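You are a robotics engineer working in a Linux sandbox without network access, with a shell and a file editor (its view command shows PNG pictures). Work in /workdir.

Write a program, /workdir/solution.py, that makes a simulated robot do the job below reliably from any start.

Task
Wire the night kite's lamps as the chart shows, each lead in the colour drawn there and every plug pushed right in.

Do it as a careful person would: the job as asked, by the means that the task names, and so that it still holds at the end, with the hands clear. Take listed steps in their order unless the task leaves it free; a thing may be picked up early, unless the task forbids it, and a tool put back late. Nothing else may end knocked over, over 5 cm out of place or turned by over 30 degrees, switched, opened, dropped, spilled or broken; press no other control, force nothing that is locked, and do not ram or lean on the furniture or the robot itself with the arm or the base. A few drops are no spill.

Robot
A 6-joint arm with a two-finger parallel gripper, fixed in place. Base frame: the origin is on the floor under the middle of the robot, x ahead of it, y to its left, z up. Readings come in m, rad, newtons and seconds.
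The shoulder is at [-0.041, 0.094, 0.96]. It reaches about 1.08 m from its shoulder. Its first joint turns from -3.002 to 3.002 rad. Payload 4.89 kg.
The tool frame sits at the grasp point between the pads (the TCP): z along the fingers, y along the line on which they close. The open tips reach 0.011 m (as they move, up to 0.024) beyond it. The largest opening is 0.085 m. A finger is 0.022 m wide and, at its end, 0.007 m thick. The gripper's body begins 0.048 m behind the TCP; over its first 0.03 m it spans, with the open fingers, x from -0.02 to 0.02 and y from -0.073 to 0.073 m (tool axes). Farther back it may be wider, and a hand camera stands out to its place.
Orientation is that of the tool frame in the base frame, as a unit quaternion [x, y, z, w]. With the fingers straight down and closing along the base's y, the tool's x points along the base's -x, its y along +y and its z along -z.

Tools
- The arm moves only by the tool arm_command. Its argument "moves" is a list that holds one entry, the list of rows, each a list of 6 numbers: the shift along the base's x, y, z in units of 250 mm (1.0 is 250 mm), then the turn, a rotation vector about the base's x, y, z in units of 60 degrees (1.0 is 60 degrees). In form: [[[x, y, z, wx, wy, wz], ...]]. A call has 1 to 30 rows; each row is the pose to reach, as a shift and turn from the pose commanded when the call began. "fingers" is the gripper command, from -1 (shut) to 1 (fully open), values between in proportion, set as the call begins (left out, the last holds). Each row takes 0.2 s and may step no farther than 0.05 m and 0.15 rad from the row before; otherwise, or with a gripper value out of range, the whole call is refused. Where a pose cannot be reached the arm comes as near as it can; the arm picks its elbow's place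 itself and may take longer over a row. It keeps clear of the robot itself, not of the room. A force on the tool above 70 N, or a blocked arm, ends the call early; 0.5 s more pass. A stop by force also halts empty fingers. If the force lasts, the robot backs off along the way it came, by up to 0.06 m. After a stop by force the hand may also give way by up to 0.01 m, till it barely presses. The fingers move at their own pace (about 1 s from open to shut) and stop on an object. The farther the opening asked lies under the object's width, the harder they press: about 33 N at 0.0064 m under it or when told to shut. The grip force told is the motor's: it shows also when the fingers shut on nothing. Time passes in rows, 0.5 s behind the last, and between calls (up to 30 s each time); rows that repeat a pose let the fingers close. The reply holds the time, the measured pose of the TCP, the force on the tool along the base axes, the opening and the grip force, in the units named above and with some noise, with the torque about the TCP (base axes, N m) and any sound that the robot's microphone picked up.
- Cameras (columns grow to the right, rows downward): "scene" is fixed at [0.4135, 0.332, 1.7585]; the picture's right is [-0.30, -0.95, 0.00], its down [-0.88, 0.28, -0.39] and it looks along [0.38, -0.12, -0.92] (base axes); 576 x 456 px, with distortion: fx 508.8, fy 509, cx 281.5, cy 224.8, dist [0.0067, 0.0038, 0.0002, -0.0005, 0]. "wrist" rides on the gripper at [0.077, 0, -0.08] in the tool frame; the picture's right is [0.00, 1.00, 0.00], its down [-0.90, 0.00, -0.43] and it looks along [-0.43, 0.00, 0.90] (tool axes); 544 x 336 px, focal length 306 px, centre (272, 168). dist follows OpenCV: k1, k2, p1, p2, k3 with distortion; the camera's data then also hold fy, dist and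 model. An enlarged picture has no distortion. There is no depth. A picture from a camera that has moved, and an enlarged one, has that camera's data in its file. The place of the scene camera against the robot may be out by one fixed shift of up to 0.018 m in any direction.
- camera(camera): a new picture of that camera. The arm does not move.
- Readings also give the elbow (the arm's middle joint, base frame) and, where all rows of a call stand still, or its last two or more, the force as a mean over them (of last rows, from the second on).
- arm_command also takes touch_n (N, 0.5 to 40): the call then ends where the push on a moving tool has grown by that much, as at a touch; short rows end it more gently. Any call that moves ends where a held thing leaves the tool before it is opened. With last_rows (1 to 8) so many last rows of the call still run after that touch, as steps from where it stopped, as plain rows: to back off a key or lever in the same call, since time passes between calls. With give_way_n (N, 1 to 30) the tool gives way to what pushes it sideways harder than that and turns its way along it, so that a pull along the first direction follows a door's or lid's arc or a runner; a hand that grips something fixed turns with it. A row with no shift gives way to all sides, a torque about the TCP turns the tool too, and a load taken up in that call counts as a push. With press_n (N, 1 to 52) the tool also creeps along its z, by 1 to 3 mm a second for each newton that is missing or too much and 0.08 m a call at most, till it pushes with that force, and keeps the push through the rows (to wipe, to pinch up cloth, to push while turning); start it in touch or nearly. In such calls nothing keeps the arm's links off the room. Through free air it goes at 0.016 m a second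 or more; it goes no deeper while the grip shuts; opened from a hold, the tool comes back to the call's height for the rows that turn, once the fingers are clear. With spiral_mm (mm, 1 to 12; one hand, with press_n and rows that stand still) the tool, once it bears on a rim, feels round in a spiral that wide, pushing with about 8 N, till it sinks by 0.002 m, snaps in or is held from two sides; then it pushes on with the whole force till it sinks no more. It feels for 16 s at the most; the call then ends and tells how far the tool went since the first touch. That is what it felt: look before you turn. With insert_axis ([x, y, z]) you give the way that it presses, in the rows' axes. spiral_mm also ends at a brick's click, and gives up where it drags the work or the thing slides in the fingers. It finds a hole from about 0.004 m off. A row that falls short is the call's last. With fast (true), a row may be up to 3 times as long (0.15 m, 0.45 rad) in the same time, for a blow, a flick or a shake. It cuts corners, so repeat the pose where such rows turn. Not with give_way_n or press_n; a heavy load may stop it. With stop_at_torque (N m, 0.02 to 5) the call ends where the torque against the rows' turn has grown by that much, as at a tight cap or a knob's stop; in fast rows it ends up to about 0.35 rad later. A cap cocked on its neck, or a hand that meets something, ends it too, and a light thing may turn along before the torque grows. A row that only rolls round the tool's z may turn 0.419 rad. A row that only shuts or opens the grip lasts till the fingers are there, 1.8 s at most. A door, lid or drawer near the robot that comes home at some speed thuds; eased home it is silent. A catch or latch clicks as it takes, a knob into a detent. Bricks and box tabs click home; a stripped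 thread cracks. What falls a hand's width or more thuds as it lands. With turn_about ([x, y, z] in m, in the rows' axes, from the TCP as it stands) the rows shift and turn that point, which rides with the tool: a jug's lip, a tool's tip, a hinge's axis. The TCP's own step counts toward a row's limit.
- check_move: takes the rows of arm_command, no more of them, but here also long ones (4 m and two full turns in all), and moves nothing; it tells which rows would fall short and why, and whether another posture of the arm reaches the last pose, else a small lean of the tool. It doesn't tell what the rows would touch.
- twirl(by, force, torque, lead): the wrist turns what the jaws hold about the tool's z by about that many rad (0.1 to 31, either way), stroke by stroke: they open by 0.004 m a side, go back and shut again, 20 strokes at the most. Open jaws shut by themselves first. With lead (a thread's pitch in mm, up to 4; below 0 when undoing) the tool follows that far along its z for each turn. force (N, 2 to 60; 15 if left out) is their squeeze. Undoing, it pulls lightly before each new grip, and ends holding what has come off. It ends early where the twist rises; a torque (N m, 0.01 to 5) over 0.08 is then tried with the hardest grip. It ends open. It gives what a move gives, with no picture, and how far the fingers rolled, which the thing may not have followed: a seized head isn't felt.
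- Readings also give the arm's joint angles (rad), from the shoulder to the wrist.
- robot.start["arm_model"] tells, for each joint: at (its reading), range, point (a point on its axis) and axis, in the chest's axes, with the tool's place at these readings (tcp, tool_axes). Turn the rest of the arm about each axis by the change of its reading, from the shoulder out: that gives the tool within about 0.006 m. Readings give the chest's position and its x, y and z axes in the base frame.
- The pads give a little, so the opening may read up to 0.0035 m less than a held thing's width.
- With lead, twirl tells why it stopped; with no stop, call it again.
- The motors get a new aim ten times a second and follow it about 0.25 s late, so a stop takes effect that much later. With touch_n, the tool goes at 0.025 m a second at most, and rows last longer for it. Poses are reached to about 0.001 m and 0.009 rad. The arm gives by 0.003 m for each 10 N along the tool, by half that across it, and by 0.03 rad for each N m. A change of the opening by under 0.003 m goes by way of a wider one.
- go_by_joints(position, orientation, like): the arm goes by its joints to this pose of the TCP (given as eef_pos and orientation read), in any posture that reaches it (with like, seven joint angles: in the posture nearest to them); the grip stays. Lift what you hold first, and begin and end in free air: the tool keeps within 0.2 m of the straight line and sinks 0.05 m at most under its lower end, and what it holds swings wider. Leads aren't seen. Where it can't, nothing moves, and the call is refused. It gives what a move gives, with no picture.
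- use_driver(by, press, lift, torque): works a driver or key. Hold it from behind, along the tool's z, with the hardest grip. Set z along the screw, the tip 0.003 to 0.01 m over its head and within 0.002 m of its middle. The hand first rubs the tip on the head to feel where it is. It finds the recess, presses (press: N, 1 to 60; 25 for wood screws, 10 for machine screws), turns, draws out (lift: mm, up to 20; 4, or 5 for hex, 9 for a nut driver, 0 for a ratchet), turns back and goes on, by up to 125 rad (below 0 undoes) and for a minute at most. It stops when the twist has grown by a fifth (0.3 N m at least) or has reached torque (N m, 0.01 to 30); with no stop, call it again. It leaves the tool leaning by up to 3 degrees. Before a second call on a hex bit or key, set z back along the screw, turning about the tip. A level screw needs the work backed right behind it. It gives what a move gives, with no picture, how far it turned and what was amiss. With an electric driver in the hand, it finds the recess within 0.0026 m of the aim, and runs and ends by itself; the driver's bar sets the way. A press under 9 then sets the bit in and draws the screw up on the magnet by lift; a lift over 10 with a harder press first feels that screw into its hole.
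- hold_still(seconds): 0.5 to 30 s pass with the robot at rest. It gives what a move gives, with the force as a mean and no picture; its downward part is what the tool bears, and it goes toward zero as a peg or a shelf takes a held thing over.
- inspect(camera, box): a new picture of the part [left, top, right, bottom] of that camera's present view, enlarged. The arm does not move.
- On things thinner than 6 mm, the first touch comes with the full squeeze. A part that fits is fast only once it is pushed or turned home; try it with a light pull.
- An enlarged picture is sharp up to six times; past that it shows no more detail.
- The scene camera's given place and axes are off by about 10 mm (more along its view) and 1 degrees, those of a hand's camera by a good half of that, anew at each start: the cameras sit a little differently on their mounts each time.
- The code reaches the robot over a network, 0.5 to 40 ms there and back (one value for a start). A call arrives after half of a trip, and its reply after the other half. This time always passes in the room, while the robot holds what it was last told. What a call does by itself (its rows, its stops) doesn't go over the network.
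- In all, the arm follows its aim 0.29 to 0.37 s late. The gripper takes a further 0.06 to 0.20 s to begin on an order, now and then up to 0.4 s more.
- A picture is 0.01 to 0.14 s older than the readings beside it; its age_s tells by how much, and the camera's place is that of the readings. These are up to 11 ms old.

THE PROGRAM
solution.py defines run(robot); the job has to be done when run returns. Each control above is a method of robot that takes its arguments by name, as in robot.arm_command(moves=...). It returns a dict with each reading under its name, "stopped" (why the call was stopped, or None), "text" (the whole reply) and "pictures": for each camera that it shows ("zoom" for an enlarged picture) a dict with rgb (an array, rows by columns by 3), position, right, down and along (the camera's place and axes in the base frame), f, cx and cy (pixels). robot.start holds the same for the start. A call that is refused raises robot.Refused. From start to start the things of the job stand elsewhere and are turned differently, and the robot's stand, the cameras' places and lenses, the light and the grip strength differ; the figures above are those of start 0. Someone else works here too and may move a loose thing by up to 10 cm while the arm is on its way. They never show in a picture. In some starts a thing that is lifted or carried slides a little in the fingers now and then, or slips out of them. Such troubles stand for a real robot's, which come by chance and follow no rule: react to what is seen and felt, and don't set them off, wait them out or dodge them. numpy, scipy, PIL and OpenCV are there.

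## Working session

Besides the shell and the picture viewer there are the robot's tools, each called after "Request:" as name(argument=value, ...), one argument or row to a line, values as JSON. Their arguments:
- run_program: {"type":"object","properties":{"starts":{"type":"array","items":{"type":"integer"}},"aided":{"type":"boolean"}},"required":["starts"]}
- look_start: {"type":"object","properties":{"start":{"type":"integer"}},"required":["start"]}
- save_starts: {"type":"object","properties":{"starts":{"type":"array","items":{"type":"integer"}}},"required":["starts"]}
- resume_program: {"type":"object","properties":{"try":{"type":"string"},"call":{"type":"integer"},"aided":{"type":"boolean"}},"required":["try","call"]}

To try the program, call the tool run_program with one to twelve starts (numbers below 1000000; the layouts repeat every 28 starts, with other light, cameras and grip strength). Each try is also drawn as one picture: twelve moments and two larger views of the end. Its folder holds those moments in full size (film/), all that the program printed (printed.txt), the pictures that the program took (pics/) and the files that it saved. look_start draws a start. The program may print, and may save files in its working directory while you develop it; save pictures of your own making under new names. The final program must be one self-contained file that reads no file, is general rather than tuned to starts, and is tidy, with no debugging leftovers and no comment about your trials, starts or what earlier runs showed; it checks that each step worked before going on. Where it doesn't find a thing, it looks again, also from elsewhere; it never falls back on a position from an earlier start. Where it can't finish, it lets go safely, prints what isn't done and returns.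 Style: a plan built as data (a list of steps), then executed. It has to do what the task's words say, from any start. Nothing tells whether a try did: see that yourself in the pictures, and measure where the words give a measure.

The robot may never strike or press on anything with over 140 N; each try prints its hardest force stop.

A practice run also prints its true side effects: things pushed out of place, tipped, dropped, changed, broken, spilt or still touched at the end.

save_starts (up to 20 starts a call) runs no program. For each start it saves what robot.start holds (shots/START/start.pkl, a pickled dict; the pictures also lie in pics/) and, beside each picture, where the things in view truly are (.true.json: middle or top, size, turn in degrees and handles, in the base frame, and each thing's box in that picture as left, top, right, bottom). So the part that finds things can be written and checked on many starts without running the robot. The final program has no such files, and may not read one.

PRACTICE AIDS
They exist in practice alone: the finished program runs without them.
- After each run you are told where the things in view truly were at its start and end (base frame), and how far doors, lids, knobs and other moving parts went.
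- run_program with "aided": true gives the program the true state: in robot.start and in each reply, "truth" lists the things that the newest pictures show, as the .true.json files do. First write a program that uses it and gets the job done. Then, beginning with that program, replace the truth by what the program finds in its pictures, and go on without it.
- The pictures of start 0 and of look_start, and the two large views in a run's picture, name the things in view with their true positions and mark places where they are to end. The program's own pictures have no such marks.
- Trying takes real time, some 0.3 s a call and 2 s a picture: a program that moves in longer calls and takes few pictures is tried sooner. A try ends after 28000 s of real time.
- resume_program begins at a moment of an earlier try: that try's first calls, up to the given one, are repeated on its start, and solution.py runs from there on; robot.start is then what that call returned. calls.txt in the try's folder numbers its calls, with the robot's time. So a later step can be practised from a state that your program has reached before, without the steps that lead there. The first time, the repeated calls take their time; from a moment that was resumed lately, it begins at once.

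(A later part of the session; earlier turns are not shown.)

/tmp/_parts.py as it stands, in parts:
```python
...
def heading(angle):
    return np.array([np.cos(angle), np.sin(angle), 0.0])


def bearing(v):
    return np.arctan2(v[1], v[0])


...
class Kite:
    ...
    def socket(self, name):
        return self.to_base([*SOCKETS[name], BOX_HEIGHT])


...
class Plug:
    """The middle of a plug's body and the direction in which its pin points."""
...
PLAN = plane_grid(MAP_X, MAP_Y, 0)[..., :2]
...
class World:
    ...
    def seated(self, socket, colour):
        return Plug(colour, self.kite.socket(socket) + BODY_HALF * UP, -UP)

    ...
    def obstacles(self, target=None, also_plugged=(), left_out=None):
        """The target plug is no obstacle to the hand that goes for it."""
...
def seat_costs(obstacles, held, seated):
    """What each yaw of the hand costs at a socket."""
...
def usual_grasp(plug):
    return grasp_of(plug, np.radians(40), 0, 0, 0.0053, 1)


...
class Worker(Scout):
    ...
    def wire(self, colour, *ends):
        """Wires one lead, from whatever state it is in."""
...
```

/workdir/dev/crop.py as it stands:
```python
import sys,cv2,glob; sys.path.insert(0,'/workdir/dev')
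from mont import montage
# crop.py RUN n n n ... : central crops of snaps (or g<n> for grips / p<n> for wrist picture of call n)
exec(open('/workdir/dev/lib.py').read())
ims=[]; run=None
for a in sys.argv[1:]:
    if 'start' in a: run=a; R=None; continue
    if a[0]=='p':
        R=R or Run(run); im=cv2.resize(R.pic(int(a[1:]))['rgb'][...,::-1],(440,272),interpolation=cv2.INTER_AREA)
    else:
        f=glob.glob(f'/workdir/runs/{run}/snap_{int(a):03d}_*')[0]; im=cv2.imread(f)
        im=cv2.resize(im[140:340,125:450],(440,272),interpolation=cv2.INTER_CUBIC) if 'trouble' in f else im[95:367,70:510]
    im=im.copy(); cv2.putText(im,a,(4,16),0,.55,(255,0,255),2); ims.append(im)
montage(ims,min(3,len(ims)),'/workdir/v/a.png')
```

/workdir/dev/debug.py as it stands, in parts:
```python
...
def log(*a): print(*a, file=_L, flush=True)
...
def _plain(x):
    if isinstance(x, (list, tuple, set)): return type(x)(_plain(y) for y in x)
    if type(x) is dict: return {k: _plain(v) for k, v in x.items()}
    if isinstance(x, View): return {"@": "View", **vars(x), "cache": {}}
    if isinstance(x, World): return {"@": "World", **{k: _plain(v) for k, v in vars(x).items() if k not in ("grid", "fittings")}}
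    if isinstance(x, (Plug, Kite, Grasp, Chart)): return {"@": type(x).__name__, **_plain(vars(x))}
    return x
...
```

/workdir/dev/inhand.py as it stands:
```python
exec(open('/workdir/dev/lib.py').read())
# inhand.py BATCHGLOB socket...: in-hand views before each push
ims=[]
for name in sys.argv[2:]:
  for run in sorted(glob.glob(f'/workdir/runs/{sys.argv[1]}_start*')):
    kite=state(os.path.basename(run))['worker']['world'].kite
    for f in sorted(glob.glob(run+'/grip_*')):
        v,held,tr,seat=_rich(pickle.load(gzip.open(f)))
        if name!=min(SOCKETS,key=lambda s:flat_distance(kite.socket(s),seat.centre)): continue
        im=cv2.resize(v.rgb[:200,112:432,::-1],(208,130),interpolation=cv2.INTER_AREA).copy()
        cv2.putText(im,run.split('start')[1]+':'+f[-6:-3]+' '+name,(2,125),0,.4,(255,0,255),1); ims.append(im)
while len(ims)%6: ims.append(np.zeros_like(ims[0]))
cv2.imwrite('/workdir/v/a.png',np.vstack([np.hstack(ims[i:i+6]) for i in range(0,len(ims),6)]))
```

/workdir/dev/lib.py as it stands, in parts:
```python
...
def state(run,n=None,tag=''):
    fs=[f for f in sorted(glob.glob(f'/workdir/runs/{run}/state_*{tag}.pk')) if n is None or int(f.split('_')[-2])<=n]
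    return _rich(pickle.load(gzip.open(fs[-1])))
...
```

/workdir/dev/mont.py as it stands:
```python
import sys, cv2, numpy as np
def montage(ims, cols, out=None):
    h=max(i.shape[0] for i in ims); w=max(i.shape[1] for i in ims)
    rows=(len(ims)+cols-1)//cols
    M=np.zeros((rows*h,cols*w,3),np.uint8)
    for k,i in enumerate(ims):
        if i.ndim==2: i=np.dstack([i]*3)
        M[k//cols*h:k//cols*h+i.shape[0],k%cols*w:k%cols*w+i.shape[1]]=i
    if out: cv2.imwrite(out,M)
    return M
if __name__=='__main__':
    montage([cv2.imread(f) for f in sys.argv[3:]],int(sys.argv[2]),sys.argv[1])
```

Request:
run_program(
  starts=[39,41,48,49,46,50,51,55,38,47,42,54],
  aided=true,
)

```text
start 39: the program ran to its end; ended at 710 s after 315 calls; force stops 0; side effects: none; picture: runs/024_start39/film.png
truly, at the start (base frame, m): red lead middle [0.764, -0.126, 0.742]; red plug middle [0.767, -0.054, 0.746], turned 120.0 degrees; red plug middle [0.807, -0.068, 0.746], turned 70.0 degrees; yellow lead middle [0.568, 0.624, 0.742]; yellow plug middle [0.519, 0.565, 0.746], turned -8.0 degrees; yellow plug middle [0.558, 0.549, 0.746], turned 138.0 degrees; white lead middle [0.621, -0.076, 0.742]; white plug middle [0.574, -0.016, 0.746], turned -161.0 degrees; white plug middle [0.611, 0.005, 0.746], turned 48.0 degrees; white lead middle [0.685, 0.496, 0.742]; white plug middle [0.685, 0.418, 0.746], turned 52.0 degrees; white plug middle [0.725, 0.428, 0.746], turned -180.0 degrees; green lead middle [0.695, -0.177, 0.742]; green plug middle [0.652, -0.127, 0.746], turned -165.0 degrees; green plug middle [0.69, -0.111, 0.746], turned 45.0 degrees; green lead middle [0.724, 0.622, 0.742]
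truly, at the end (base frame, m): red lead middle [0.593, 0.28, 0.803]; red plug middle [0.631, 0.278, 0.775], turned 49.0 degrees; red plug middle [0.551, 0.23, 0.775], turned -27.0 degrees; yellow lead middle [0.687, 0.196, 0.79]; yellow plug middle [0.719, 0.241, 0.775], turned 82.0 degrees; yellow plug middle [0.631, 0.182, 0.775], turned -46.0 degrees; white lead middle [0.596, 0.287, 0.79]; white plug middle [0.575, 0.305, 0.777], turned -48.0 degrees; white plug middle [0.631, 0.246, 0.775], turned 69.0 degrees; white lead middle [0.594, 0.221, 0.813]; white plug middle [0.631, 0.214, 0.775], turned -110.0 degrees; white plug middle [0.575, 0.156, 0.775], turned -84.0 degrees; green lead middle [0.559, 0.378, 0.836]; green plug middle [0.545, 0.401, 0.776], turned 140.0 degrees; green plug middle [0.574, 0.356, 0.775], turned -10.0 degrees; green lead middle [0.552, 0.085, 0.832]
All leads are wired as the chart shows.

start 41: the program ran to its end; ended at 803 s after 341 calls; force stops 0; side effects: none; picture: runs/024_start41/film.png
truly, at the start (base frame, m): red lead middle [0.722, 0.114, 0.742]; red plug middle [0.711, 0.185, 0.746], turned 19.0 degrees; red plug middle [0.752, 0.179, 0.746], turned 37.0 degrees; yellow lead middle [0.652, 0.69, 0.742]; yellow plug middle [0.62, 0.621, 0.746], turned 6.0 degrees; yellow plug middle [0.661, 0.615, 0.746], turned 152.0 degrees; white lead middle [0.668, 0.098, 0.742]; white plug middle [0.626, 0.164, 0.746], turned -177.0 degrees; white plug middle [0.666, 0.176, 0.746], turned 20.0 degrees; white lead middle [0.807, 0.645, 0.742]; white plug middle [0.76, 0.582, 0.746], turned 18.0 degrees; white plug middle [0.799, 0.567, 0.746], turned 143.0 degrees; green lead middle [0.634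, 0.004, 0.742]; green plug middle [0.604, 0.063, 0.746], turned 160.0 degrees; green plug middle [0.646, 0.07, 0.746], turned 28.0 degrees; green lead middle [0.568, 0.739, 0.742]
truly, at the end (base frame, m): red lead middle [0.604, 0.392, 0.807]; red plug middle [0.551, 0.38, 0.775], turned -25.0 degrees; red plug middle [0.631, 0.428, 0.775], turned 30.0 degrees; yellow lead middle [0.658, 0.381, 0.824]; yellow plug middle [0.631, 0.332, 0.775], turned -112.0 degrees; yellow plug middle [0.719, 0.391, 0.775], turned 82.0 degrees; white lead middle [0.625, 0.442, 0.789]; white plug middle [0.631, 0.396, 0.775], turned 69.0 degrees; white plug middle [0.574, 0.454, 0.775], turned -111.0 degrees; white lead middle [0.593, 0.368, 0.816]; white plug middle [0.574, 0.306, 0.775], turned 153.0 degrees; white plug middle [0.631, 0.364, 0.775], turned -106.0 degrees; green lead middle [0.589, 0.528, 0.817]; green plug middle [0.574, 0.506, 0.775], turned -20.0 degrees; green plug middle [0.546, 0.551, 0.776], turned -83.0 degrees; green lead middle [0.587, 0.228, 0.811]
All leads are wired as the chart shows.

start 48: the program ran to its end; ended at 795 s after 347 calls; force stops 0; side effects: none; picture: runs/024_start48/film.png
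truly, at the start (base frame, m): red lead middle [0.82, 0.024, 0.742]; red plug middle [0.786, 0.088, 0.746], turned 151.0 degrees; red plug middle [0.828, 0.095, 0.746], turned 101.0 degrees; yellow lead middle [0.725, 0.604, 0.742]; yellow plug middle [0.707, 0.529, 0.746], turned 17.0 degrees; yellow plug middle [0.748, 0.531, 0.746], turned 163.0 degrees; white lead middle [0.672, 0.062, 0.742]; white plug middle [0.674, 0.131, 0.746], turned 168.0 degrees; white plug middle [0.716, 0.132, 0.746], turned 13.0 degrees; white lead middle [0.745, 0.761, 0.742]; white plug middle [0.762, 0.684, 0.746], turned 68.0 degrees; white plug middle [0.799, 0.704, 0.746], turned -167.0 degrees; green lead middle [0.679, -0.03, 0.742]; green plug middle [0.682, 0.036, 0.746], turned 156.0 degrees; green plug middle [0.721, 0.021, 0.746], turned 2.0 degrees; green lead middle [0.801, 0.585, 0.742]
truly, at the end (base frame, m): red lead middle [0.642, 0.379, 0.798]; red plug middle [0.681, 0.378, 0.775], turned 58.0 degrees; red plug middle [0.601, 0.33, 0.775], turned -31.0 degrees; yellow lead middle [0.737, 0.296, 0.79]; yellow plug middle [0.769, 0.341, 0.775], turned 82.0 degrees; yellow plug middle [0.681, 0.281, 0.775], turned -50.0 degrees; white lead middle [0.678, 0.392, 0.8]; white plug middle [0.681, 0.346, 0.775], turned 66.0 degrees; white plug middle [0.624, 0.404, 0.775], turned -102.0 degrees; white lead middle [0.639, 0.319, 0.816]; white plug middle [0.624, 0.255, 0.776], turned -160.0 degrees; white plug middle [0.681, 0.314, 0.775], turned -103.0 degrees; green lead middle [0.636, 0.481, 0.808]; green plug middle [0.624, 0.456, 0.775], turned -14.0 degrees; green plug middle [0.595, 0.502, 0.775], turned -125.0 degrees; green lead middle [0.636, 0.18, 0.821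]
Trouble with the white lead from A to left IN: the white lead's second plug can't be grasped
Trouble with the white lead from A to left IN: the white lead's second plug can't be grasped
All leads are wired as the chart shows.

start 49: the program did not end by itself; ended at 323 s after 133 calls; force stops 0; side effects: the physics blew up; picture: runs/024_start49/film.png
truly, at the start (base frame, m): red lead middle [0.638, -0.073, 0.742]; red plug middle [0.611, -0.005, 0.746], turned 162.0 degrees; red plug middle [0.653, -0.006, 0.746], turned 27.0 degrees; yellow lead middle [0.521, 0.589, 0.742]; yellow plug middle [0.495, 0.518, 0.746], turned 11.0 degrees; yellow plug middle [0.537, 0.515, 0.746], turned 157.0 degrees; white lead middle [0.534, -0.072, 0.742]; white plug middle [0.523, 0.006, 0.746], turned 157.0 degrees; white plug middle [0.564, 0.001, 0.746], turned 33.0 degrees; white lead middle [0.68, 0.506, 0.742]; white plug middle [0.628, 0.447, 0.746], turned 13.0 degrees; white plug middle [0.665, 0.428, 0.746], turned 138.0 degrees; green lead middle [0.595, -0.183, 0.742]; green plug middle [0.584, -0.117, 0.746], turned 153.0 degrees; green plug middle [0.626, -0.124, 0.746], turned -1.0 degrees; green lead middle [0.655, 0.608, 0.742]

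start 46: the program ran to its end; ended at 977 s after 417 calls; force stops 0; side effects: none; picture: runs/024_start46/film.png
truly, at the start (base frame, m): red lead middle [0.713, -0.041, 0.742]; red plug middle [0.697, 0.029, 0.746], turned 136.0 degrees; red plug middle [0.739, 0.026, 0.746], turned 86.0 degrees; yellow lead middle [0.614, 0.521, 0.742]; yellow plug middle [0.618, 0.451, 0.746], turned 15.0 degrees; yellow plug middle [0.66, 0.457, 0.746], turned 83.0 degrees; white lead middle [0.488, -0.13, 0.742]; white plug middle [0.479, -0.052, 0.746], turned 156.0 degrees; white plug middle [0.52, -0.058, 0.746], turned 32.0 degrees; white lead middle [0.824, 0.597, 0.742]; white plug middle [0.805, 0.52, 0.746], turned 41.0 degrees; white plug middle [0.847, 0.521, 0.746], turned 166.0 degrees; green lead middle [0.609, -0.064, 0.742]; green plug middle [0.604, 0.003, 0.746], turned 146.0 degrees; green plug middle [0.645, -0.008, 0.746], turned 10.0 degrees; green lead middle [0.671, 0.612, 0.742]
truly, at the end (base frame, m): red lead middle [0.596, 0.281, 0.809]; red plug middle [0.631, 0.278, 0.775], turned 13.0 degrees; red plug middle [0.551, 0.23, 0.775], turned -8.0 degrees; yellow lead middle [0.692, 0.195, 0.794]; yellow plug middle [0.719, 0.241, 0.775], turned 91.0 degrees; yellow plug middle [0.631, 0.182, 0.775], turned -59.0 degrees; white lead middle [0.597, 0.287, 0.791]; white plug middle [0.574, 0.306, 0.777], turned -36.0 degrees; white plug middle [0.631, 0.246, 0.775], turned 72.0 degrees; white lead middle [0.598, 0.222, 0.814]; white plug middle [0.631, 0.214, 0.775], turned -92.0 degrees; white plug middle [0.574, 0.156, 0.775], turned -66.0 degrees; green lead middle [0.588, 0.379, 0.819]; green plug middle [0.574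, 0.356, 0.775], turned -21.0 degrees; green plug middle [0.545, 0.402, 0.775], turned -87.0 degrees; green lead middle [0.554, 0.084, 0.832]
Trouble with the white lead from A to left IN: Can't get local object 'Worker.find_trailing.<locals>.wanted'
Trouble with the white lead from A to left IN: Can't get local object 'Worker.find_trailing.<locals>.wanted'
Trouble with the white lead from A to left IN: the grasp missed: the fingers shut to 15.3 mm
Trouble with the white lead from B to right IN: the white plug is not as it was seen before
All leads are wired as the chart shows.

start 50: the program ran to its end; ended at 739 s after 334 calls; force stops 0; side effects: none; picture: runs/024_start50/film.png
truly, at the start (base frame, m): red lead middle [0.639, -0.011, 0.742]; red plug middle [0.663, 0.056, 0.746], turned 102.0 degrees; red plug middle [0.697, 0.031, 0.746], turned 50.0 degrees; yellow lead middle [0.554, 0.589, 0.742]; yellow plug middle [0.502, 0.533, 0.746], turned -12.0 degrees; yellow plug middle [0.539, 0.515, 0.746], turned 134.0 degrees; white lead middle [0.542, -0.089, 0.742]; white plug middle [0.498, -0.024, 0.746], turned -177.0 degrees; white plug middle [0.538, -0.011, 0.746], turned 56.0 degrees; white lead middle [0.798, 0.66, 0.742]; white plug middle [0.745, 0.602, 0.746], turned 13.0 degrees; white plug middle [0.783, 0.583, 0.746], turned 138.0 degrees; green lead middle [0.581, 0.009, 0.742]; green plug middle [0.576, 0.076, 0.746], turned 145.0 degrees; green plug middle [0.617, 0.065, 0.746], turned 11.0 degrees; green lead middle [0.668, 0.538, 0.742]
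truly, at the end (base frame, m): red lead middle [0.555, 0.294, 0.809]; red plug middle [0.501, 0.28, 0.775], turned 25.0 degrees; red plug middle [0.581, 0.328, 0.775], turned 54.0 degrees; yellow lead middle [0.637, 0.249, 0.789]; yellow plug middle [0.669, 0.291, 0.775], turned 92.0 degrees; yellow plug middle [0.581, 0.232, 0.775], turned -50.0 degrees; white lead middle [0.584, 0.347, 0.803]; white plug middle [0.581, 0.296, 0.775], turned 70.0 degrees; white plug middle [0.524, 0.354, 0.775], turned -68.0 degrees; white lead middle [0.543, 0.271, 0.818]; white plug middle [0.524, 0.206, 0.775], turned -165.0 degrees; white plug middle [0.581, 0.264, 0.775], turned -109.0 degrees; green lead middle [0.537, 0.431, 0.807]; green plug middle [0.524, 0.406, 0.775], turned -20.0 degrees; green plug middle [0.495, 0.452, 0.775], turned -131.0 degrees; green lead middle [0.538, 0.13, 0.819]
Trouble with the yellow lead from C to nose IN: Can't get local object 'Worker.find_trailing.<locals>.wanted'
All leads are wired as the chart shows.

start 51: the program ran to its end; ended at 727 s after 314 calls; force stops 0; side effects: none; picture: runs/024_start51/film.png
truly, at the start (base frame, m): red lead middle [0.715, -0.006, 0.742]; red plug middle [0.69, 0.062, 0.746], turned 143.0 degrees; red plug middle [0.732, 0.064, 0.746], turned 93.0 degrees; yellow lead middle [0.561, 0.628, 0.742]; yellow plug middle [0.506, 0.574, 0.746], turned -15.0 degrees; yellow plug middle [0.543, 0.554, 0.746], turned 131.0 degrees; white lead middle [0.505, -0.08, 0.742]; white plug middle [0.48, -0.005, 0.746], turned 168.0 degrees; white plug middle [0.522, -0.003, 0.746], turned 44.0 degrees; white lead middle [0.78, 0.617, 0.742]; white plug middle [0.749, 0.545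, 0.747], turned -78.0 degrees; white plug middle [0.79, 0.538, 0.746], turned 153.0 degrees; green lead middle [0.637, 0.001, 0.742]; green plug middle [0.593, 0.051, 0.746], turned -176.0 degrees; green plug middle [0.631, 0.068, 0.746], turned 48.0 degrees; green lead middle [0.752, 0.536, 0.742]
truly, at the end (base frame, m): red lead middle [0.593, 0.329, 0.798]; red plug middle [0.631, 0.328, 0.775], turned 50.0 degrees; red plug middle [0.551, 0.28, 0.775], turned -28.0 degrees; yellow lead middle [0.688, 0.246, 0.791]; yellow plug middle [0.719, 0.291, 0.775], turned 90.0 degrees; yellow plug middle [0.631, 0.232, 0.775], turned -48.0 degrees; white lead middle [0.609, 0.344, 0.785]; white plug middle [0.574, 0.354, 0.775], turned -34.0 degrees; white plug middle [0.631, 0.296, 0.775], turned 70.0 degrees; white lead middle [0.633, 0.248, 0.803]; white plug middle [0.631, 0.264, 0.775], turned -92.0 degrees; white plug middle [0.574, 0.206, 0.775], turned -68.0 degrees; green lead middle [0.556, 0.428, 0.835]; green plug middle [0.545, 0.452, 0.775], turned 121.0 degrees; green plug middle [0.574, 0.406, 0.775], turned -20.0 degrees; green lead middle [0.587, 0.13, 0.82]
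All leads are wired as the chart shows.

start 55: the program ran to its end; ended at 733 s after 322 calls; force stops 0; side effects: none; picture: runs/024_start55/film.png
truly, at the start (base frame, m): red lead middle [0.703, -0.083, 0.742]; red plug middle [0.679, -0.014, 0.746], turned 160.0 degrees; red plug middle [0.72, -0.016, 0.746], turned 33.0 degrees; yellow lead middle [0.498, 0.638, 0.742]; yellow plug middle [0.527, 0.567, 0.746], turned 53.0 degrees; yellow plug middle [0.56, 0.593, 0.746], turned -161.0 degrees; white lead middle [0.57, -0.095, 0.742]; white plug middle [0.551, -0.018, 0.746], turned 163.0 degrees; white plug middle [0.593, -0.019, 0.746], turned 39.0 degrees; white lead middle [0.86, 0.577, 0.742]; white plug middle [0.798, 0.529, 0.746], turned 3.0 degrees; white plug middle [0.831, 0.504, 0.746], turned 128.0 degrees; green lead middle [0.643, -0.155, 0.742]; green plug middle [0.635, -0.089, 0.746], turned 150.0 degrees; green plug middle [0.676, -0.097, 0.746], turned -4.0 degrees; green lead middle [0.611, 0.6, 0.742]
truly, at the end (base frame, m): red lead middle [0.591, 0.278, 0.795]; red plug middle [0.631, 0.278, 0.775], turned 50.0 degrees; red plug middle [0.551, 0.23, 0.775], turned -22.0 degrees; yellow lead middle [0.687, 0.197, 0.789]; yellow plug middle [0.719, 0.241, 0.775], turned 91.0 degrees; yellow plug middle [0.631, 0.182, 0.775], turned -39.0 degrees; white lead middle [0.609, 0.293, 0.784]; white plug middle [0.574, 0.304, 0.775], turned -30.0 degrees; white plug middle [0.631, 0.246, 0.775], turned 69.0 degrees; white lead middle [0.594, 0.219, 0.808]; white plug middle [0.631, 0.214, 0.775], turned -93.0 degrees; white plug middle [0.574, 0.156, 0.775], turned -109.0 degrees; green lead middle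 [0.587, 0.38, 0.809]; green plug middle [0.574, 0.356, 0.775], turned -21.0 degrees; green plug middle [0.545, 0.402, 0.775], turned -126.0 degrees; green lead middle [0.586, 0.081, 0.818]
All leads are wired as the chart shows.

start 38: the program ran to its end; ended at 689 s after 295 calls; force stops 0; side effects: none; picture: runs/024_start38/film.png
truly, at the start (base frame, m): red lead middle [0.833, -0.02, 0.742]; red plug middle [0.792, 0.039, 0.746], turned 158.0 degrees; red plug middle [0.832, 0.052, 0.746], turned 108.0 degrees; yellow lead middle [0.635, 0.556, 0.742]; yellow plug middle [0.601, 0.488, 0.746], turned 4.0 degrees; yellow plug middle [0.642, 0.48, 0.746], turned 150.0 degrees; white lead middle [0.581, -0.199, 0.742]; white plug middle [0.602, -0.123, 0.746], turned 133.0 degrees; white plug middle [0.638, -0.145, 0.746], turned 9.0 degrees; white lead middle [0.748, 0.501, 0.742]; white plug middle [0.702, 0.436, 0.746], turned 17.0 degrees; white plug middle [0.741, 0.422, 0.746], turned 145.0 degrees; green lead middle [0.626, -0.049, 0.742]; green plug middle [0.631, 0.018, 0.746], turned 138.0 degrees; green plug middle [0.67, 0.002, 0.746], turned 2.0 degrees; green lead middle [0.804, 0.482, 0.742]
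truly, at the end (base frame, m): red lead middle [0.647, 0.276, 0.8]; red plug middle [0.681, 0.278, 0.775], turned 3.0 degrees; red plug middle [0.601, 0.23, 0.775], turned -36.0 degrees; yellow lead middle [0.735, 0.2, 0.788]; yellow plug middle [0.769, 0.241, 0.775], turned 85.0 degrees; yellow plug middle [0.681, 0.182, 0.775], turned -39.0 degrees; white lead middle [0.677, 0.295, 0.793]; white plug middle [0.681, 0.246, 0.775], turned 69.0 degrees; white plug middle [0.624, 0.304, 0.775], turned -106.0 degrees; white lead middle [0.649, 0.219, 0.805]; white plug middle [0.681, 0.214, 0.775], turned -122.0 degrees; white plug middle [0.624, 0.156, 0.775], turned -104.0 degrees; green lead middle [0.617, 0.388, 0.828]; green plug middle [0.595, 0.402, 0.775], turned 25.0 degrees; green plug middle [0.624, 0.356, 0.775], turned -20.0 degrees; green lead middle [0.638, 0.081, 0.819]
All leads are wired as the chart shows.

start 47: the program ran to its end; ended at 937 s after 385 calls; force stops 0; side effects: none; picture: runs/024_start47/film.png
truly, at the start (base frame, m): red lead middle [0.834, -0.027, 0.742]; red plug middle [0.851, 0.042, 0.746], turned 109.0 degrees; red plug middle [0.887, 0.021, 0.746], turned 59.0 degrees; yellow lead middle [0.622, 0.627, 0.742]; yellow plug middle [0.641, 0.553, 0.746], turned 46.0 degrees; yellow plug middle [0.677, 0.575, 0.746], turned -168.0 degrees; white lead middle [0.746, 0.007, 0.742]; white plug middle [0.687, 0.061, 0.746], turned -163.0 degrees; white plug middle [0.723, 0.083, 0.746], turned 73.0 degrees; white lead middle [0.846, 0.571, 0.742]; white plug middle [0.788, 0.517, 0.746], turned 8.0 degrees; white plug middle [0.824, 0.495, 0.746], turned 133.0 degrees; green lead middle [0.603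, -0.081, 0.742]; green plug middle [0.601, -0.015, 0.746], turned 143.0 degrees; green plug middle [0.641, -0.027, 0.746], turned 7.0 degrees; green lead middle [0.78, 0.674, 0.742]
truly, at the end (base frame, m): red lead middle [0.691, 0.329, 0.8]; red plug middle [0.731, 0.328, 0.775], turned 49.0 degrees; red plug middle [0.65, 0.28, 0.776], turned -32.0 degrees; yellow lead middle [0.786, 0.248, 0.788]; yellow plug middle [0.819, 0.291, 0.775], turned 91.0 degrees; yellow plug middle [0.731, 0.232, 0.775], turned -42.0 degrees; white lead middle [0.72, 0.319, 0.839]; white plug middle [0.674, 0.354, 0.775], turned -70.0 degrees; white plug middle [0.731, 0.296, 0.775], turned 68.0 degrees; white lead middle [0.699, 0.267, 0.811]; white plug middle [0.674, 0.205, 0.775], turned 143.0 degrees; white plug middle [0.731, 0.264, 0.775], turned -108.0 degrees; green lead middle [0.688, 0.428, 0.816]; green plug middle [0.674, 0.406, 0.775], turned -21.0 degrees; green plug middle [0.645, 0.452, 0.775], turned -97.0 degrees; green lead middle [0.651, 0.144, 0.799]
Trouble with the white lead from A to left IN: the white plug is not as it was seen before
Trouble with the white lead from B to right IN: Can't get local object 'Worker.find_trailing.<locals>.wanted'
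Trouble with the white lead from B to right IN: the white plug is not as it was seen before
All leads are wired as the chart shows.

start 42: the program ran to its end; ended at 895 s after 397 calls; force stops 0; side effects: none; picture: runs/024_start42/film.png
truly, at the start (base frame, m): red lead middle [0.79, -0.112, 0.742]; red plug middle [0.764, -0.045, 0.746], turned 144.0 degrees; red plug middle [0.806, -0.042, 0.746], turned 95.0 degrees; yellow lead middle [0.786, 0.448, 0.743]; yellow plug middle [0.79, 0.396, 0.746], turned 168.0 degrees; yellow plug middle [0.831, 0.389, 0.746], turned 168.0 degrees; white lead middle [0.731, -0.212, 0.742]; white plug middle [0.669, -0.164, 0.746], turned -159.0 degrees; white plug middle [0.702, -0.139, 0.746], turned 77.0 degrees; white lead middle [0.873, 0.592, 0.742]; white plug middle [0.856, 0.515, 0.746], turned 42.0 degrees; white plug middle [0.898, 0.517, 0.746], turned 167.0 degrees; green lead middle [0.911, -0.126, 0.742]; green plug middle [0.892, -0.062, 0.746], turned 159.0 degrees; green plug middle [0.934, -0.063, 0.746], turned 23.0 degrees; green lead middle [0.783, 0.554, 0.742]
truly, at the end (base frame, m): red lead middle [0.744, 0.228, 0.803]; red plug middle [0.781, 0.228, 0.775], turned 20.0 degrees; red plug middle [0.701, 0.18, 0.775], turned -41.0 degrees; yellow lead middle [0.832, 0.179, 0.83]; yellow plug middle [0.869, 0.191, 0.775], turned -118.0 degrees; yellow plug middle [0.781, 0.132, 0.775], turned -55.0 degrees; white lead middle [0.745, 0.237, 0.791]; white plug middle [0.724, 0.256, 0.778], turned -87.0 degrees; white plug middle [0.781, 0.196, 0.775], turned 63.0 degrees; white lead middle [0.739, 0.174, 0.814]; white plug middle [0.724, 0.106, 0.775], turned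 -128.0 degrees; white plug middle [0.781, 0.164, 0.775], turned -104.0 degrees; green lead middle [0.704, 0.033, 0.834]; green plug middle [0.724, 0.054, 0.775], turned 5.0 degrees; green plug middle [0.695, 0.008, 0.775], turned -148.0 degrees; green lead middle [0.705, 0.329, 0.834]
Trouble with the white lead from A to left IN: Can't get local object 'Worker.find_trailing.<locals>.wanted'
Trouble with the white lead from A to left IN: Can't get local object 'Worker.find_trailing.<locals>.wanted'
Trouble with the yellow lead from C to nose IN: the yellow lead's second plug can't be grasped
Trouble with the yellow lead from C to nose IN: the yellow lead's second plug can't be grasped
All leads are wired as the chart shows.

start 54: the program ran to its end; ended at 712 s after 317 calls; force stops 0; side effects: none; picture: runs/024_start54/film.png
truly, at the start (base frame, m): red lead middle [0.874, -0.146, 0.742]; red plug middle [0.819, -0.1, 0.746], turned 173.0 degrees; red plug middle [0.854, -0.077, 0.746], turned 123.0 degrees; yellow lead middle [0.742, 0.462, 0.742]; yellow plug middle [0.716, 0.39, 0.746], turned 11.0 degrees; yellow plug middle [0.758, 0.388, 0.746], turned 157.0 degrees; white lead middle [0.623, -0.211, 0.742]; white plug middle [0.616, -0.132, 0.746], turned 155.0 degrees; white plug middle [0.657, -0.14, 0.746], turned 31.0 degrees; white lead middle [0.889, 0.488, 0.742]; white plug middle [0.847, 0.421, 0.746], turned 23.0 degrees; white plug middle [0.887, 0.409, 0.746], turned 148.0 degrees; green lead middle [0.732, -0.166, 0.742]; green plug middle [0.723, -0.1, 0.746], turned 150.0 degrees; green plug middle [0.764, -0.107, 0.746], turned 14.0 degrees; green lead middle [0.66, 0.521, 0.742]
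truly, at the end (base frame, m): red lead middle [0.697, 0.225, 0.799]; red plug middle [0.731, 0.228, 0.775], turned 5.0 degrees; red plug middle [0.651, 0.18, 0.775], turned -40.0 degrees; yellow lead middle [0.787, 0.147, 0.789]; yellow plug middle [0.819, 0.191, 0.775], turned 90.0 degrees; yellow plug middle [0.731, 0.131, 0.775], turned -40.0 degrees; white lead middle [0.726, 0.246, 0.791]; white plug middle [0.731, 0.196, 0.775], turned 70.0 degrees; white plug middle [0.674, 0.254, 0.775], turned -83.0 degrees; white lead middle [0.696, 0.173, 0.812]; white plug middle [0.731, 0.164, 0.775], turned -91.0 degrees; white plug middle [0.674, 0.106, 0.775], turned -78.0 degrees; green lead middle [0.687, 0.329, 0.819]; green plug middle [0.674, 0.306, 0.775], turned -20.0 degrees; green plug middle [0.645, 0.352, 0.775], turned -87.0 degrees; green lead middle [0.687, 0.031, 0.817]
All leads are wired as the chart shows.
```

```bash
cd /workdir; sed -i 's/    if isinstance(x, View): return/    if callable(x): return None\n    if isinstance(x, View): return/' dev/debug.py; tail -12 runs/024_start49/log.txt | cut -c1-200; tail -4 runs/024_start49/calls.txt; python3 dev/inhand.py 024 "left IN"
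```

```text
#99 t230 r316 wire ('white', 'B', 'right IN')
   #104 survey -> w[47.0 217.9] w[84.5 198.9] w[32.9 -130.9] w[-95.6 -182.1] w[-87.6 -191.3]
   #108 look_closely -> white [46.5 217.6 6.5] az-117 el0 m0.82 err [-0.3 0.3 0.2] moved along [0.5] aside [-0.3] daz0
   #113 pick -> phi45 yaw83 open33 cost3.5 w0.0127 grip26.1
   layout B yaw80 way38 cost12.5
   #117 in hand err [-1.0 -2.6 -1.9]
   #118 push_home -> B yaw80 off [0.3 -0.7 -1.5]
   #121 plug_first_end -> landed [-5.4 -15.2 0.8]
   #125 look_closely -> white [162.5 88.9 6.5] az12 el-0 m0.84 err [0.6 -0.5 -0.8] moved along [-5.2] aside [-15.9] daz-26
   #130 pick -> phi45 yaw-138 open37 cost8.3 w0.0131 grip25.0
      #133 heard=None stopped in row 1: the simulation cannot go on; the commanded pose is now the measured one F=[293.4, 650.1, 218.7] w=0.0131 
!! #133 plug_second_end: the arm stopped: stopped in row 1: the simulation cannot go on; the commanded pose is now the measured one
130 310.5 s arm_command
131 315.4 s arm_command
132 320.0 s arm_command
133 322.6 s arm_command
```

View /workdir/v/a.png

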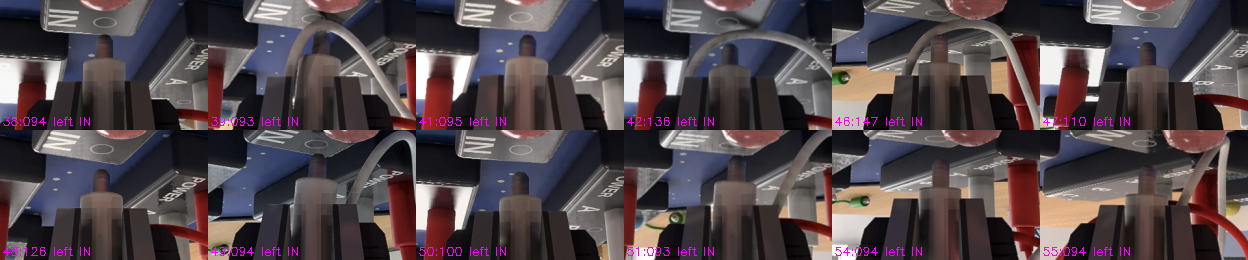

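```bash
cd /workdir; ls runs/024_start49/film; python3 - <<'E'
import cv2,glob,numpy as np
fs=sorted(glob.glob('/workdir/runs/024_start49/film/*'))
ims=[cv2.imread(f) for f in fs[-2:]]; print([i.shape for i in ims])
s=[cv2.resize(cv2.imread(f)[100:380,100:480],(ims[0].shape[1],ims[0].shape[0])) for f in sorted(glob.glob('/workdir/runs/024_start49/snap*'))[-2:]]
im=np.vstack([np.hstack(s),np.hstack(ims)]); cv2.imwrite('/workdir/v/a.png',cv2.resize(im,None,fx=1100/im.shape[1],fy=1100/im.shape[1],interpolation=cv2.INTER_AREA))
E
for r in runs/02[124]_start*; do awk -v r=$r '/layout A|layout left IN/{p=1;L=$2" "$4} p&&/look_closely/{c=$5" "$6" "$8} p&&/pick ->/{k=$5} /push_home -> left IN/{print substr(r,6),L,c,k,$6; p=0}' $r/log.txt; done
```

```text
00_0s.png
01_13s.png
02_28s.png
03_56s.png
04_82s.png
05_106s.png
06_118s.png
07_149s.png
08_182s.png
09_223s.png
10_255s.png
11_306s.png
[(400, 640, 3), (400, 640, 3)]
021_start10 A way30 [178.4 115.7 az26 yaw-144 yaw-60
021_start12 A way53 [143.7 178.0 az52 yaw-128 yaw-80
021_start3 A way-45 [111.5 -113.4 az-7 yaw-158 yaw-80
021_start4 A way53 [132.2 179.0 az54 yaw-126 yaw0
021_start5 A way-45 [145.7 -118.3 az-10 yaw156 yaw-80
021_start7 A way45 [152.2 159.2 az41 yaw-139 yaw-60
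021_start8 A way-45 [140.5 -132.5 az-56 yaw124 yaw-70
021_start9 A way60 [121.3 171.7 az75 yaw-95 yaw-80
022_start14 A way45 [146.8 146.7 az27 yaw-143 yaw-70
022_start15 A way45 [143.4 157.7 az53 yaw-107 yaw-80
022_start16 A way53 [160.3 155.2 az24 yaw-142 yaw-80
022_start17 A way45 [128.7 150.8 az35 yaw-115 yaw-60
022_start18 A way38 [172.9 112.6 az12 yaw-138 yaw-50
022_start19 A way38 [159.4 118.5 az18 yaw-132 yaw-70
022_start22 A way45 [144.3 157.3 az51 yaw-109 yaw-80
022_start23 A way38 [168.3 -39.7 az-43 yaw137 yaw-60
022_start24 A way53 [125.3 165.5 az39 yaw-121 yaw-80
022_start25 A way90 [17.8 221.7 az73 yaw-116 yaw-60
022_start26 A way30 [183.1 80.6 az-1 yaw159 yaw-70
022_start27 A way60 [79.6 118.4 az76 yaw-104 yaw-70
024_start38 A way38 [160.2 141.6 az45 yaw-115 yaw-80
024_start39 A way38 [161.2 129.1 az25 yaw-125 yaw-70
024_start41 A way68 [58.7 210.5 az87 yaw-73 yaw-80
024_start42 A way45 [179.3 131.2 az17 yaw-149 yaw-80
024_start46 A way60 [128.4 177.7 az41 yaw-139 yaw-60
024_start47 A way38 [80.1 -117.9 az-95 yaw85 yaw-80
024_start48 A way45 [136.4 149.5 az73 yaw-107 yaw-70
024_start49 A way38 [146.4 116.6 az17 yaw-133 yaw-60
024_start50 A way45 [144.6 177.4 az61 yaw-119 yaw-80
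024_start51 A way38 [160.6 121.9 az16 yaw-134 yaw-70
024_start54 A way30 [176.4 116.1 az33 yaw-137 yaw-60
024_start55 A way60 [113.8 181.5 az39 yaw-131 yaw-50
```

View /workdir/v/a.png

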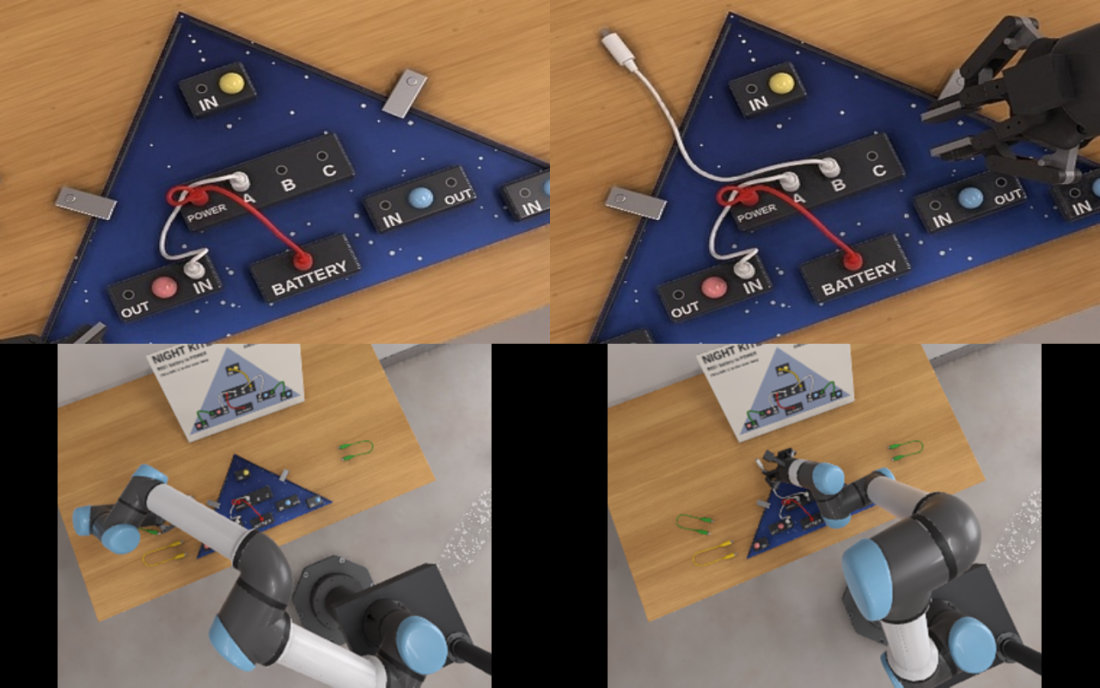

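```bash
cd /workdir
cat > /tmp/a.py <<'E'
exec(open('dev/lib.py').read())
run='024_start39'
for f in sorted(glob.glob(f'runs/{run}/state_*wire.pk')):
    pass
world=state(run)['worker']['world']; held=usual_grasp(Plug('white',np.zeros(3),heading(0)))[1]
order=[('POWER','BATTERY'),('A','left IN'),('B','right IN'),('nose IN','C'),('left OUT','left tip IN')]
world.plugged={}; world.arches=set()
for c in world.loose: world.loose[c][:]=0
print('yaw',list(range(-130,131,10)))
for a,b in order:
    world.plugged[a]='white'
    c=seat_costs(world.obstacles(),held,world.seated(b,'white')); print(b,round(np.degrees(bearing(world.kite.socket(a)-world.kite.socket(b)))),' '.join(f'{np.degrees(y):.0f}:{v:.0f}' for y,v in c.items() if v<30))
    world.plugged[b]='white'; world.arches.add((a,b))
net=[]
for r in sorted(glob.glob('runs/02[24]_start*')):
    L=open(r+'/log.txt').read()
    for m in re.finditer(r'in hand err \[\S+ \S+ (\S+)\]\n   #\d+ push_home -> (.*?) yaw\S+ off \[\S+ \S+ (\S+)\]',L):
        net.append((round(float(m[3])-float(m[1]),1),r[5:],m[2]))
net.sort(); print(len(net),np.percentile([n[0] for n in net],[1,10,50,90,97]),net[-9:])
E
python3 /tmp/a.py; grep -h "look_at_seat -> left IN" runs/024_start{39,42,46}/log.txt
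```

```text
yaw [-130, -120, -110, -100, -90, -80, -70, -60, -50, -40, -30, -20, -10, 0, 10, 20, 30, 40, 50, 60, 70, 80, 90, 100, 110, 120, 130]
BATTERY 31 -130:2 -120:2 -110:5 -100:5 -90:1 -80:1 -70:1 -60:1 -50:1 -40:1 -30:1 -20:1 -10:1 0:1 10:1 20:1 30:1 40:1 50:1 60:1 70:1 80:1 90:1 100:2 110:2 120:2 130:2
left IN -46 -110:8 -100:4 -90:4 -80:1 -70:3 -60:3 -50:7 0:9 10:5 20:7 30:16 40:8 50:8 60:8 70:5 80:8 90:17 100:17 120:20 130:21
right IN 45 -130:6 -120:19 -110:19 -100:17 -90:23 -80:16 -70:5 -60:8 -50:8 -40:8 -30:16 -20:6 -10:5 0:9 50:7 60:3 70:3 80:1 90:3 100:4 110:8
C 34 -90:20 -10:22 0:20 10:20 20:9 30:10 40:18 50:20 60:18 80:16 90:7 100:4 110:4 120:4 130:5
left tip IN -58 -100:8 -90:3 -80:3 -70:3 -60:7 0:7 10:7 20:3 30:1 40:1 50:6 60:14 70:17 100:25 110:25 120:25 130:29
229 [-3.232 -0.9   -0.1    0.4    0.6  ] [(0.6, '024_start49', 'POWER'), (0.6, '024_start51', 'B'), (0.6, '024_start51', 'BATTERY'), (0.7, '024_start51', 'POWER'), (0.7, '024_start54', 'C'), (0.8, '024_start54', 'POWER'), (0.9, '024_start47', 'BATTERY'), (1.3, '022_start23', 'C'), (1.3, '024_start42', 'left IN')]
   #101 look_at_seat -> left IN rise 1.2 err [0.3 -1.2 -1.6]
   #306 look_at_seat -> left IN rise 0.9 err [-0.7 -1.2 -1.6]
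   #141 look_at_seat -> left IN rise 1.0 err [0.2 -1.9 -2.5]
   #387 look_at_seat -> left IN rise -0.2 err [0.2 -1.9 -2.5]
   #153 look_at_seat -> left IN rise 0.8 err [0.2 -2.0 -1.7]
   #409 look_at_seat -> left IN unseen
```

```bash
cd /workdir; python3 dev/crop.py 024_start39 p101 p306 024_start42 p141 p387 024_start46 p153 024_start51 p98 2>&1 | tail -1; grep -h "look_at_seat.*err \[" runs/02[0-4]_*/log.txt | sed 's/.*err \[//; s/\]//' | awk '{r=sqrt($1*$1+$2*$2); z=($3<-2)?3:($3<-1.1)?2:($3<0)?1:0; k=z" "sprintf("%.1f",int(r*2)/2); c[k]++} END{for(k in c) print k,c[k]}' | sort | tr '\n' ';'
```

```text
0 0.0 444;0 0.5 49;0 1.0 13;1 0.0 2;1 0.5 24;1 1.0 15;2 0.5 2;2 1.0 2;2 2.0 1;3 1.5 2;
```

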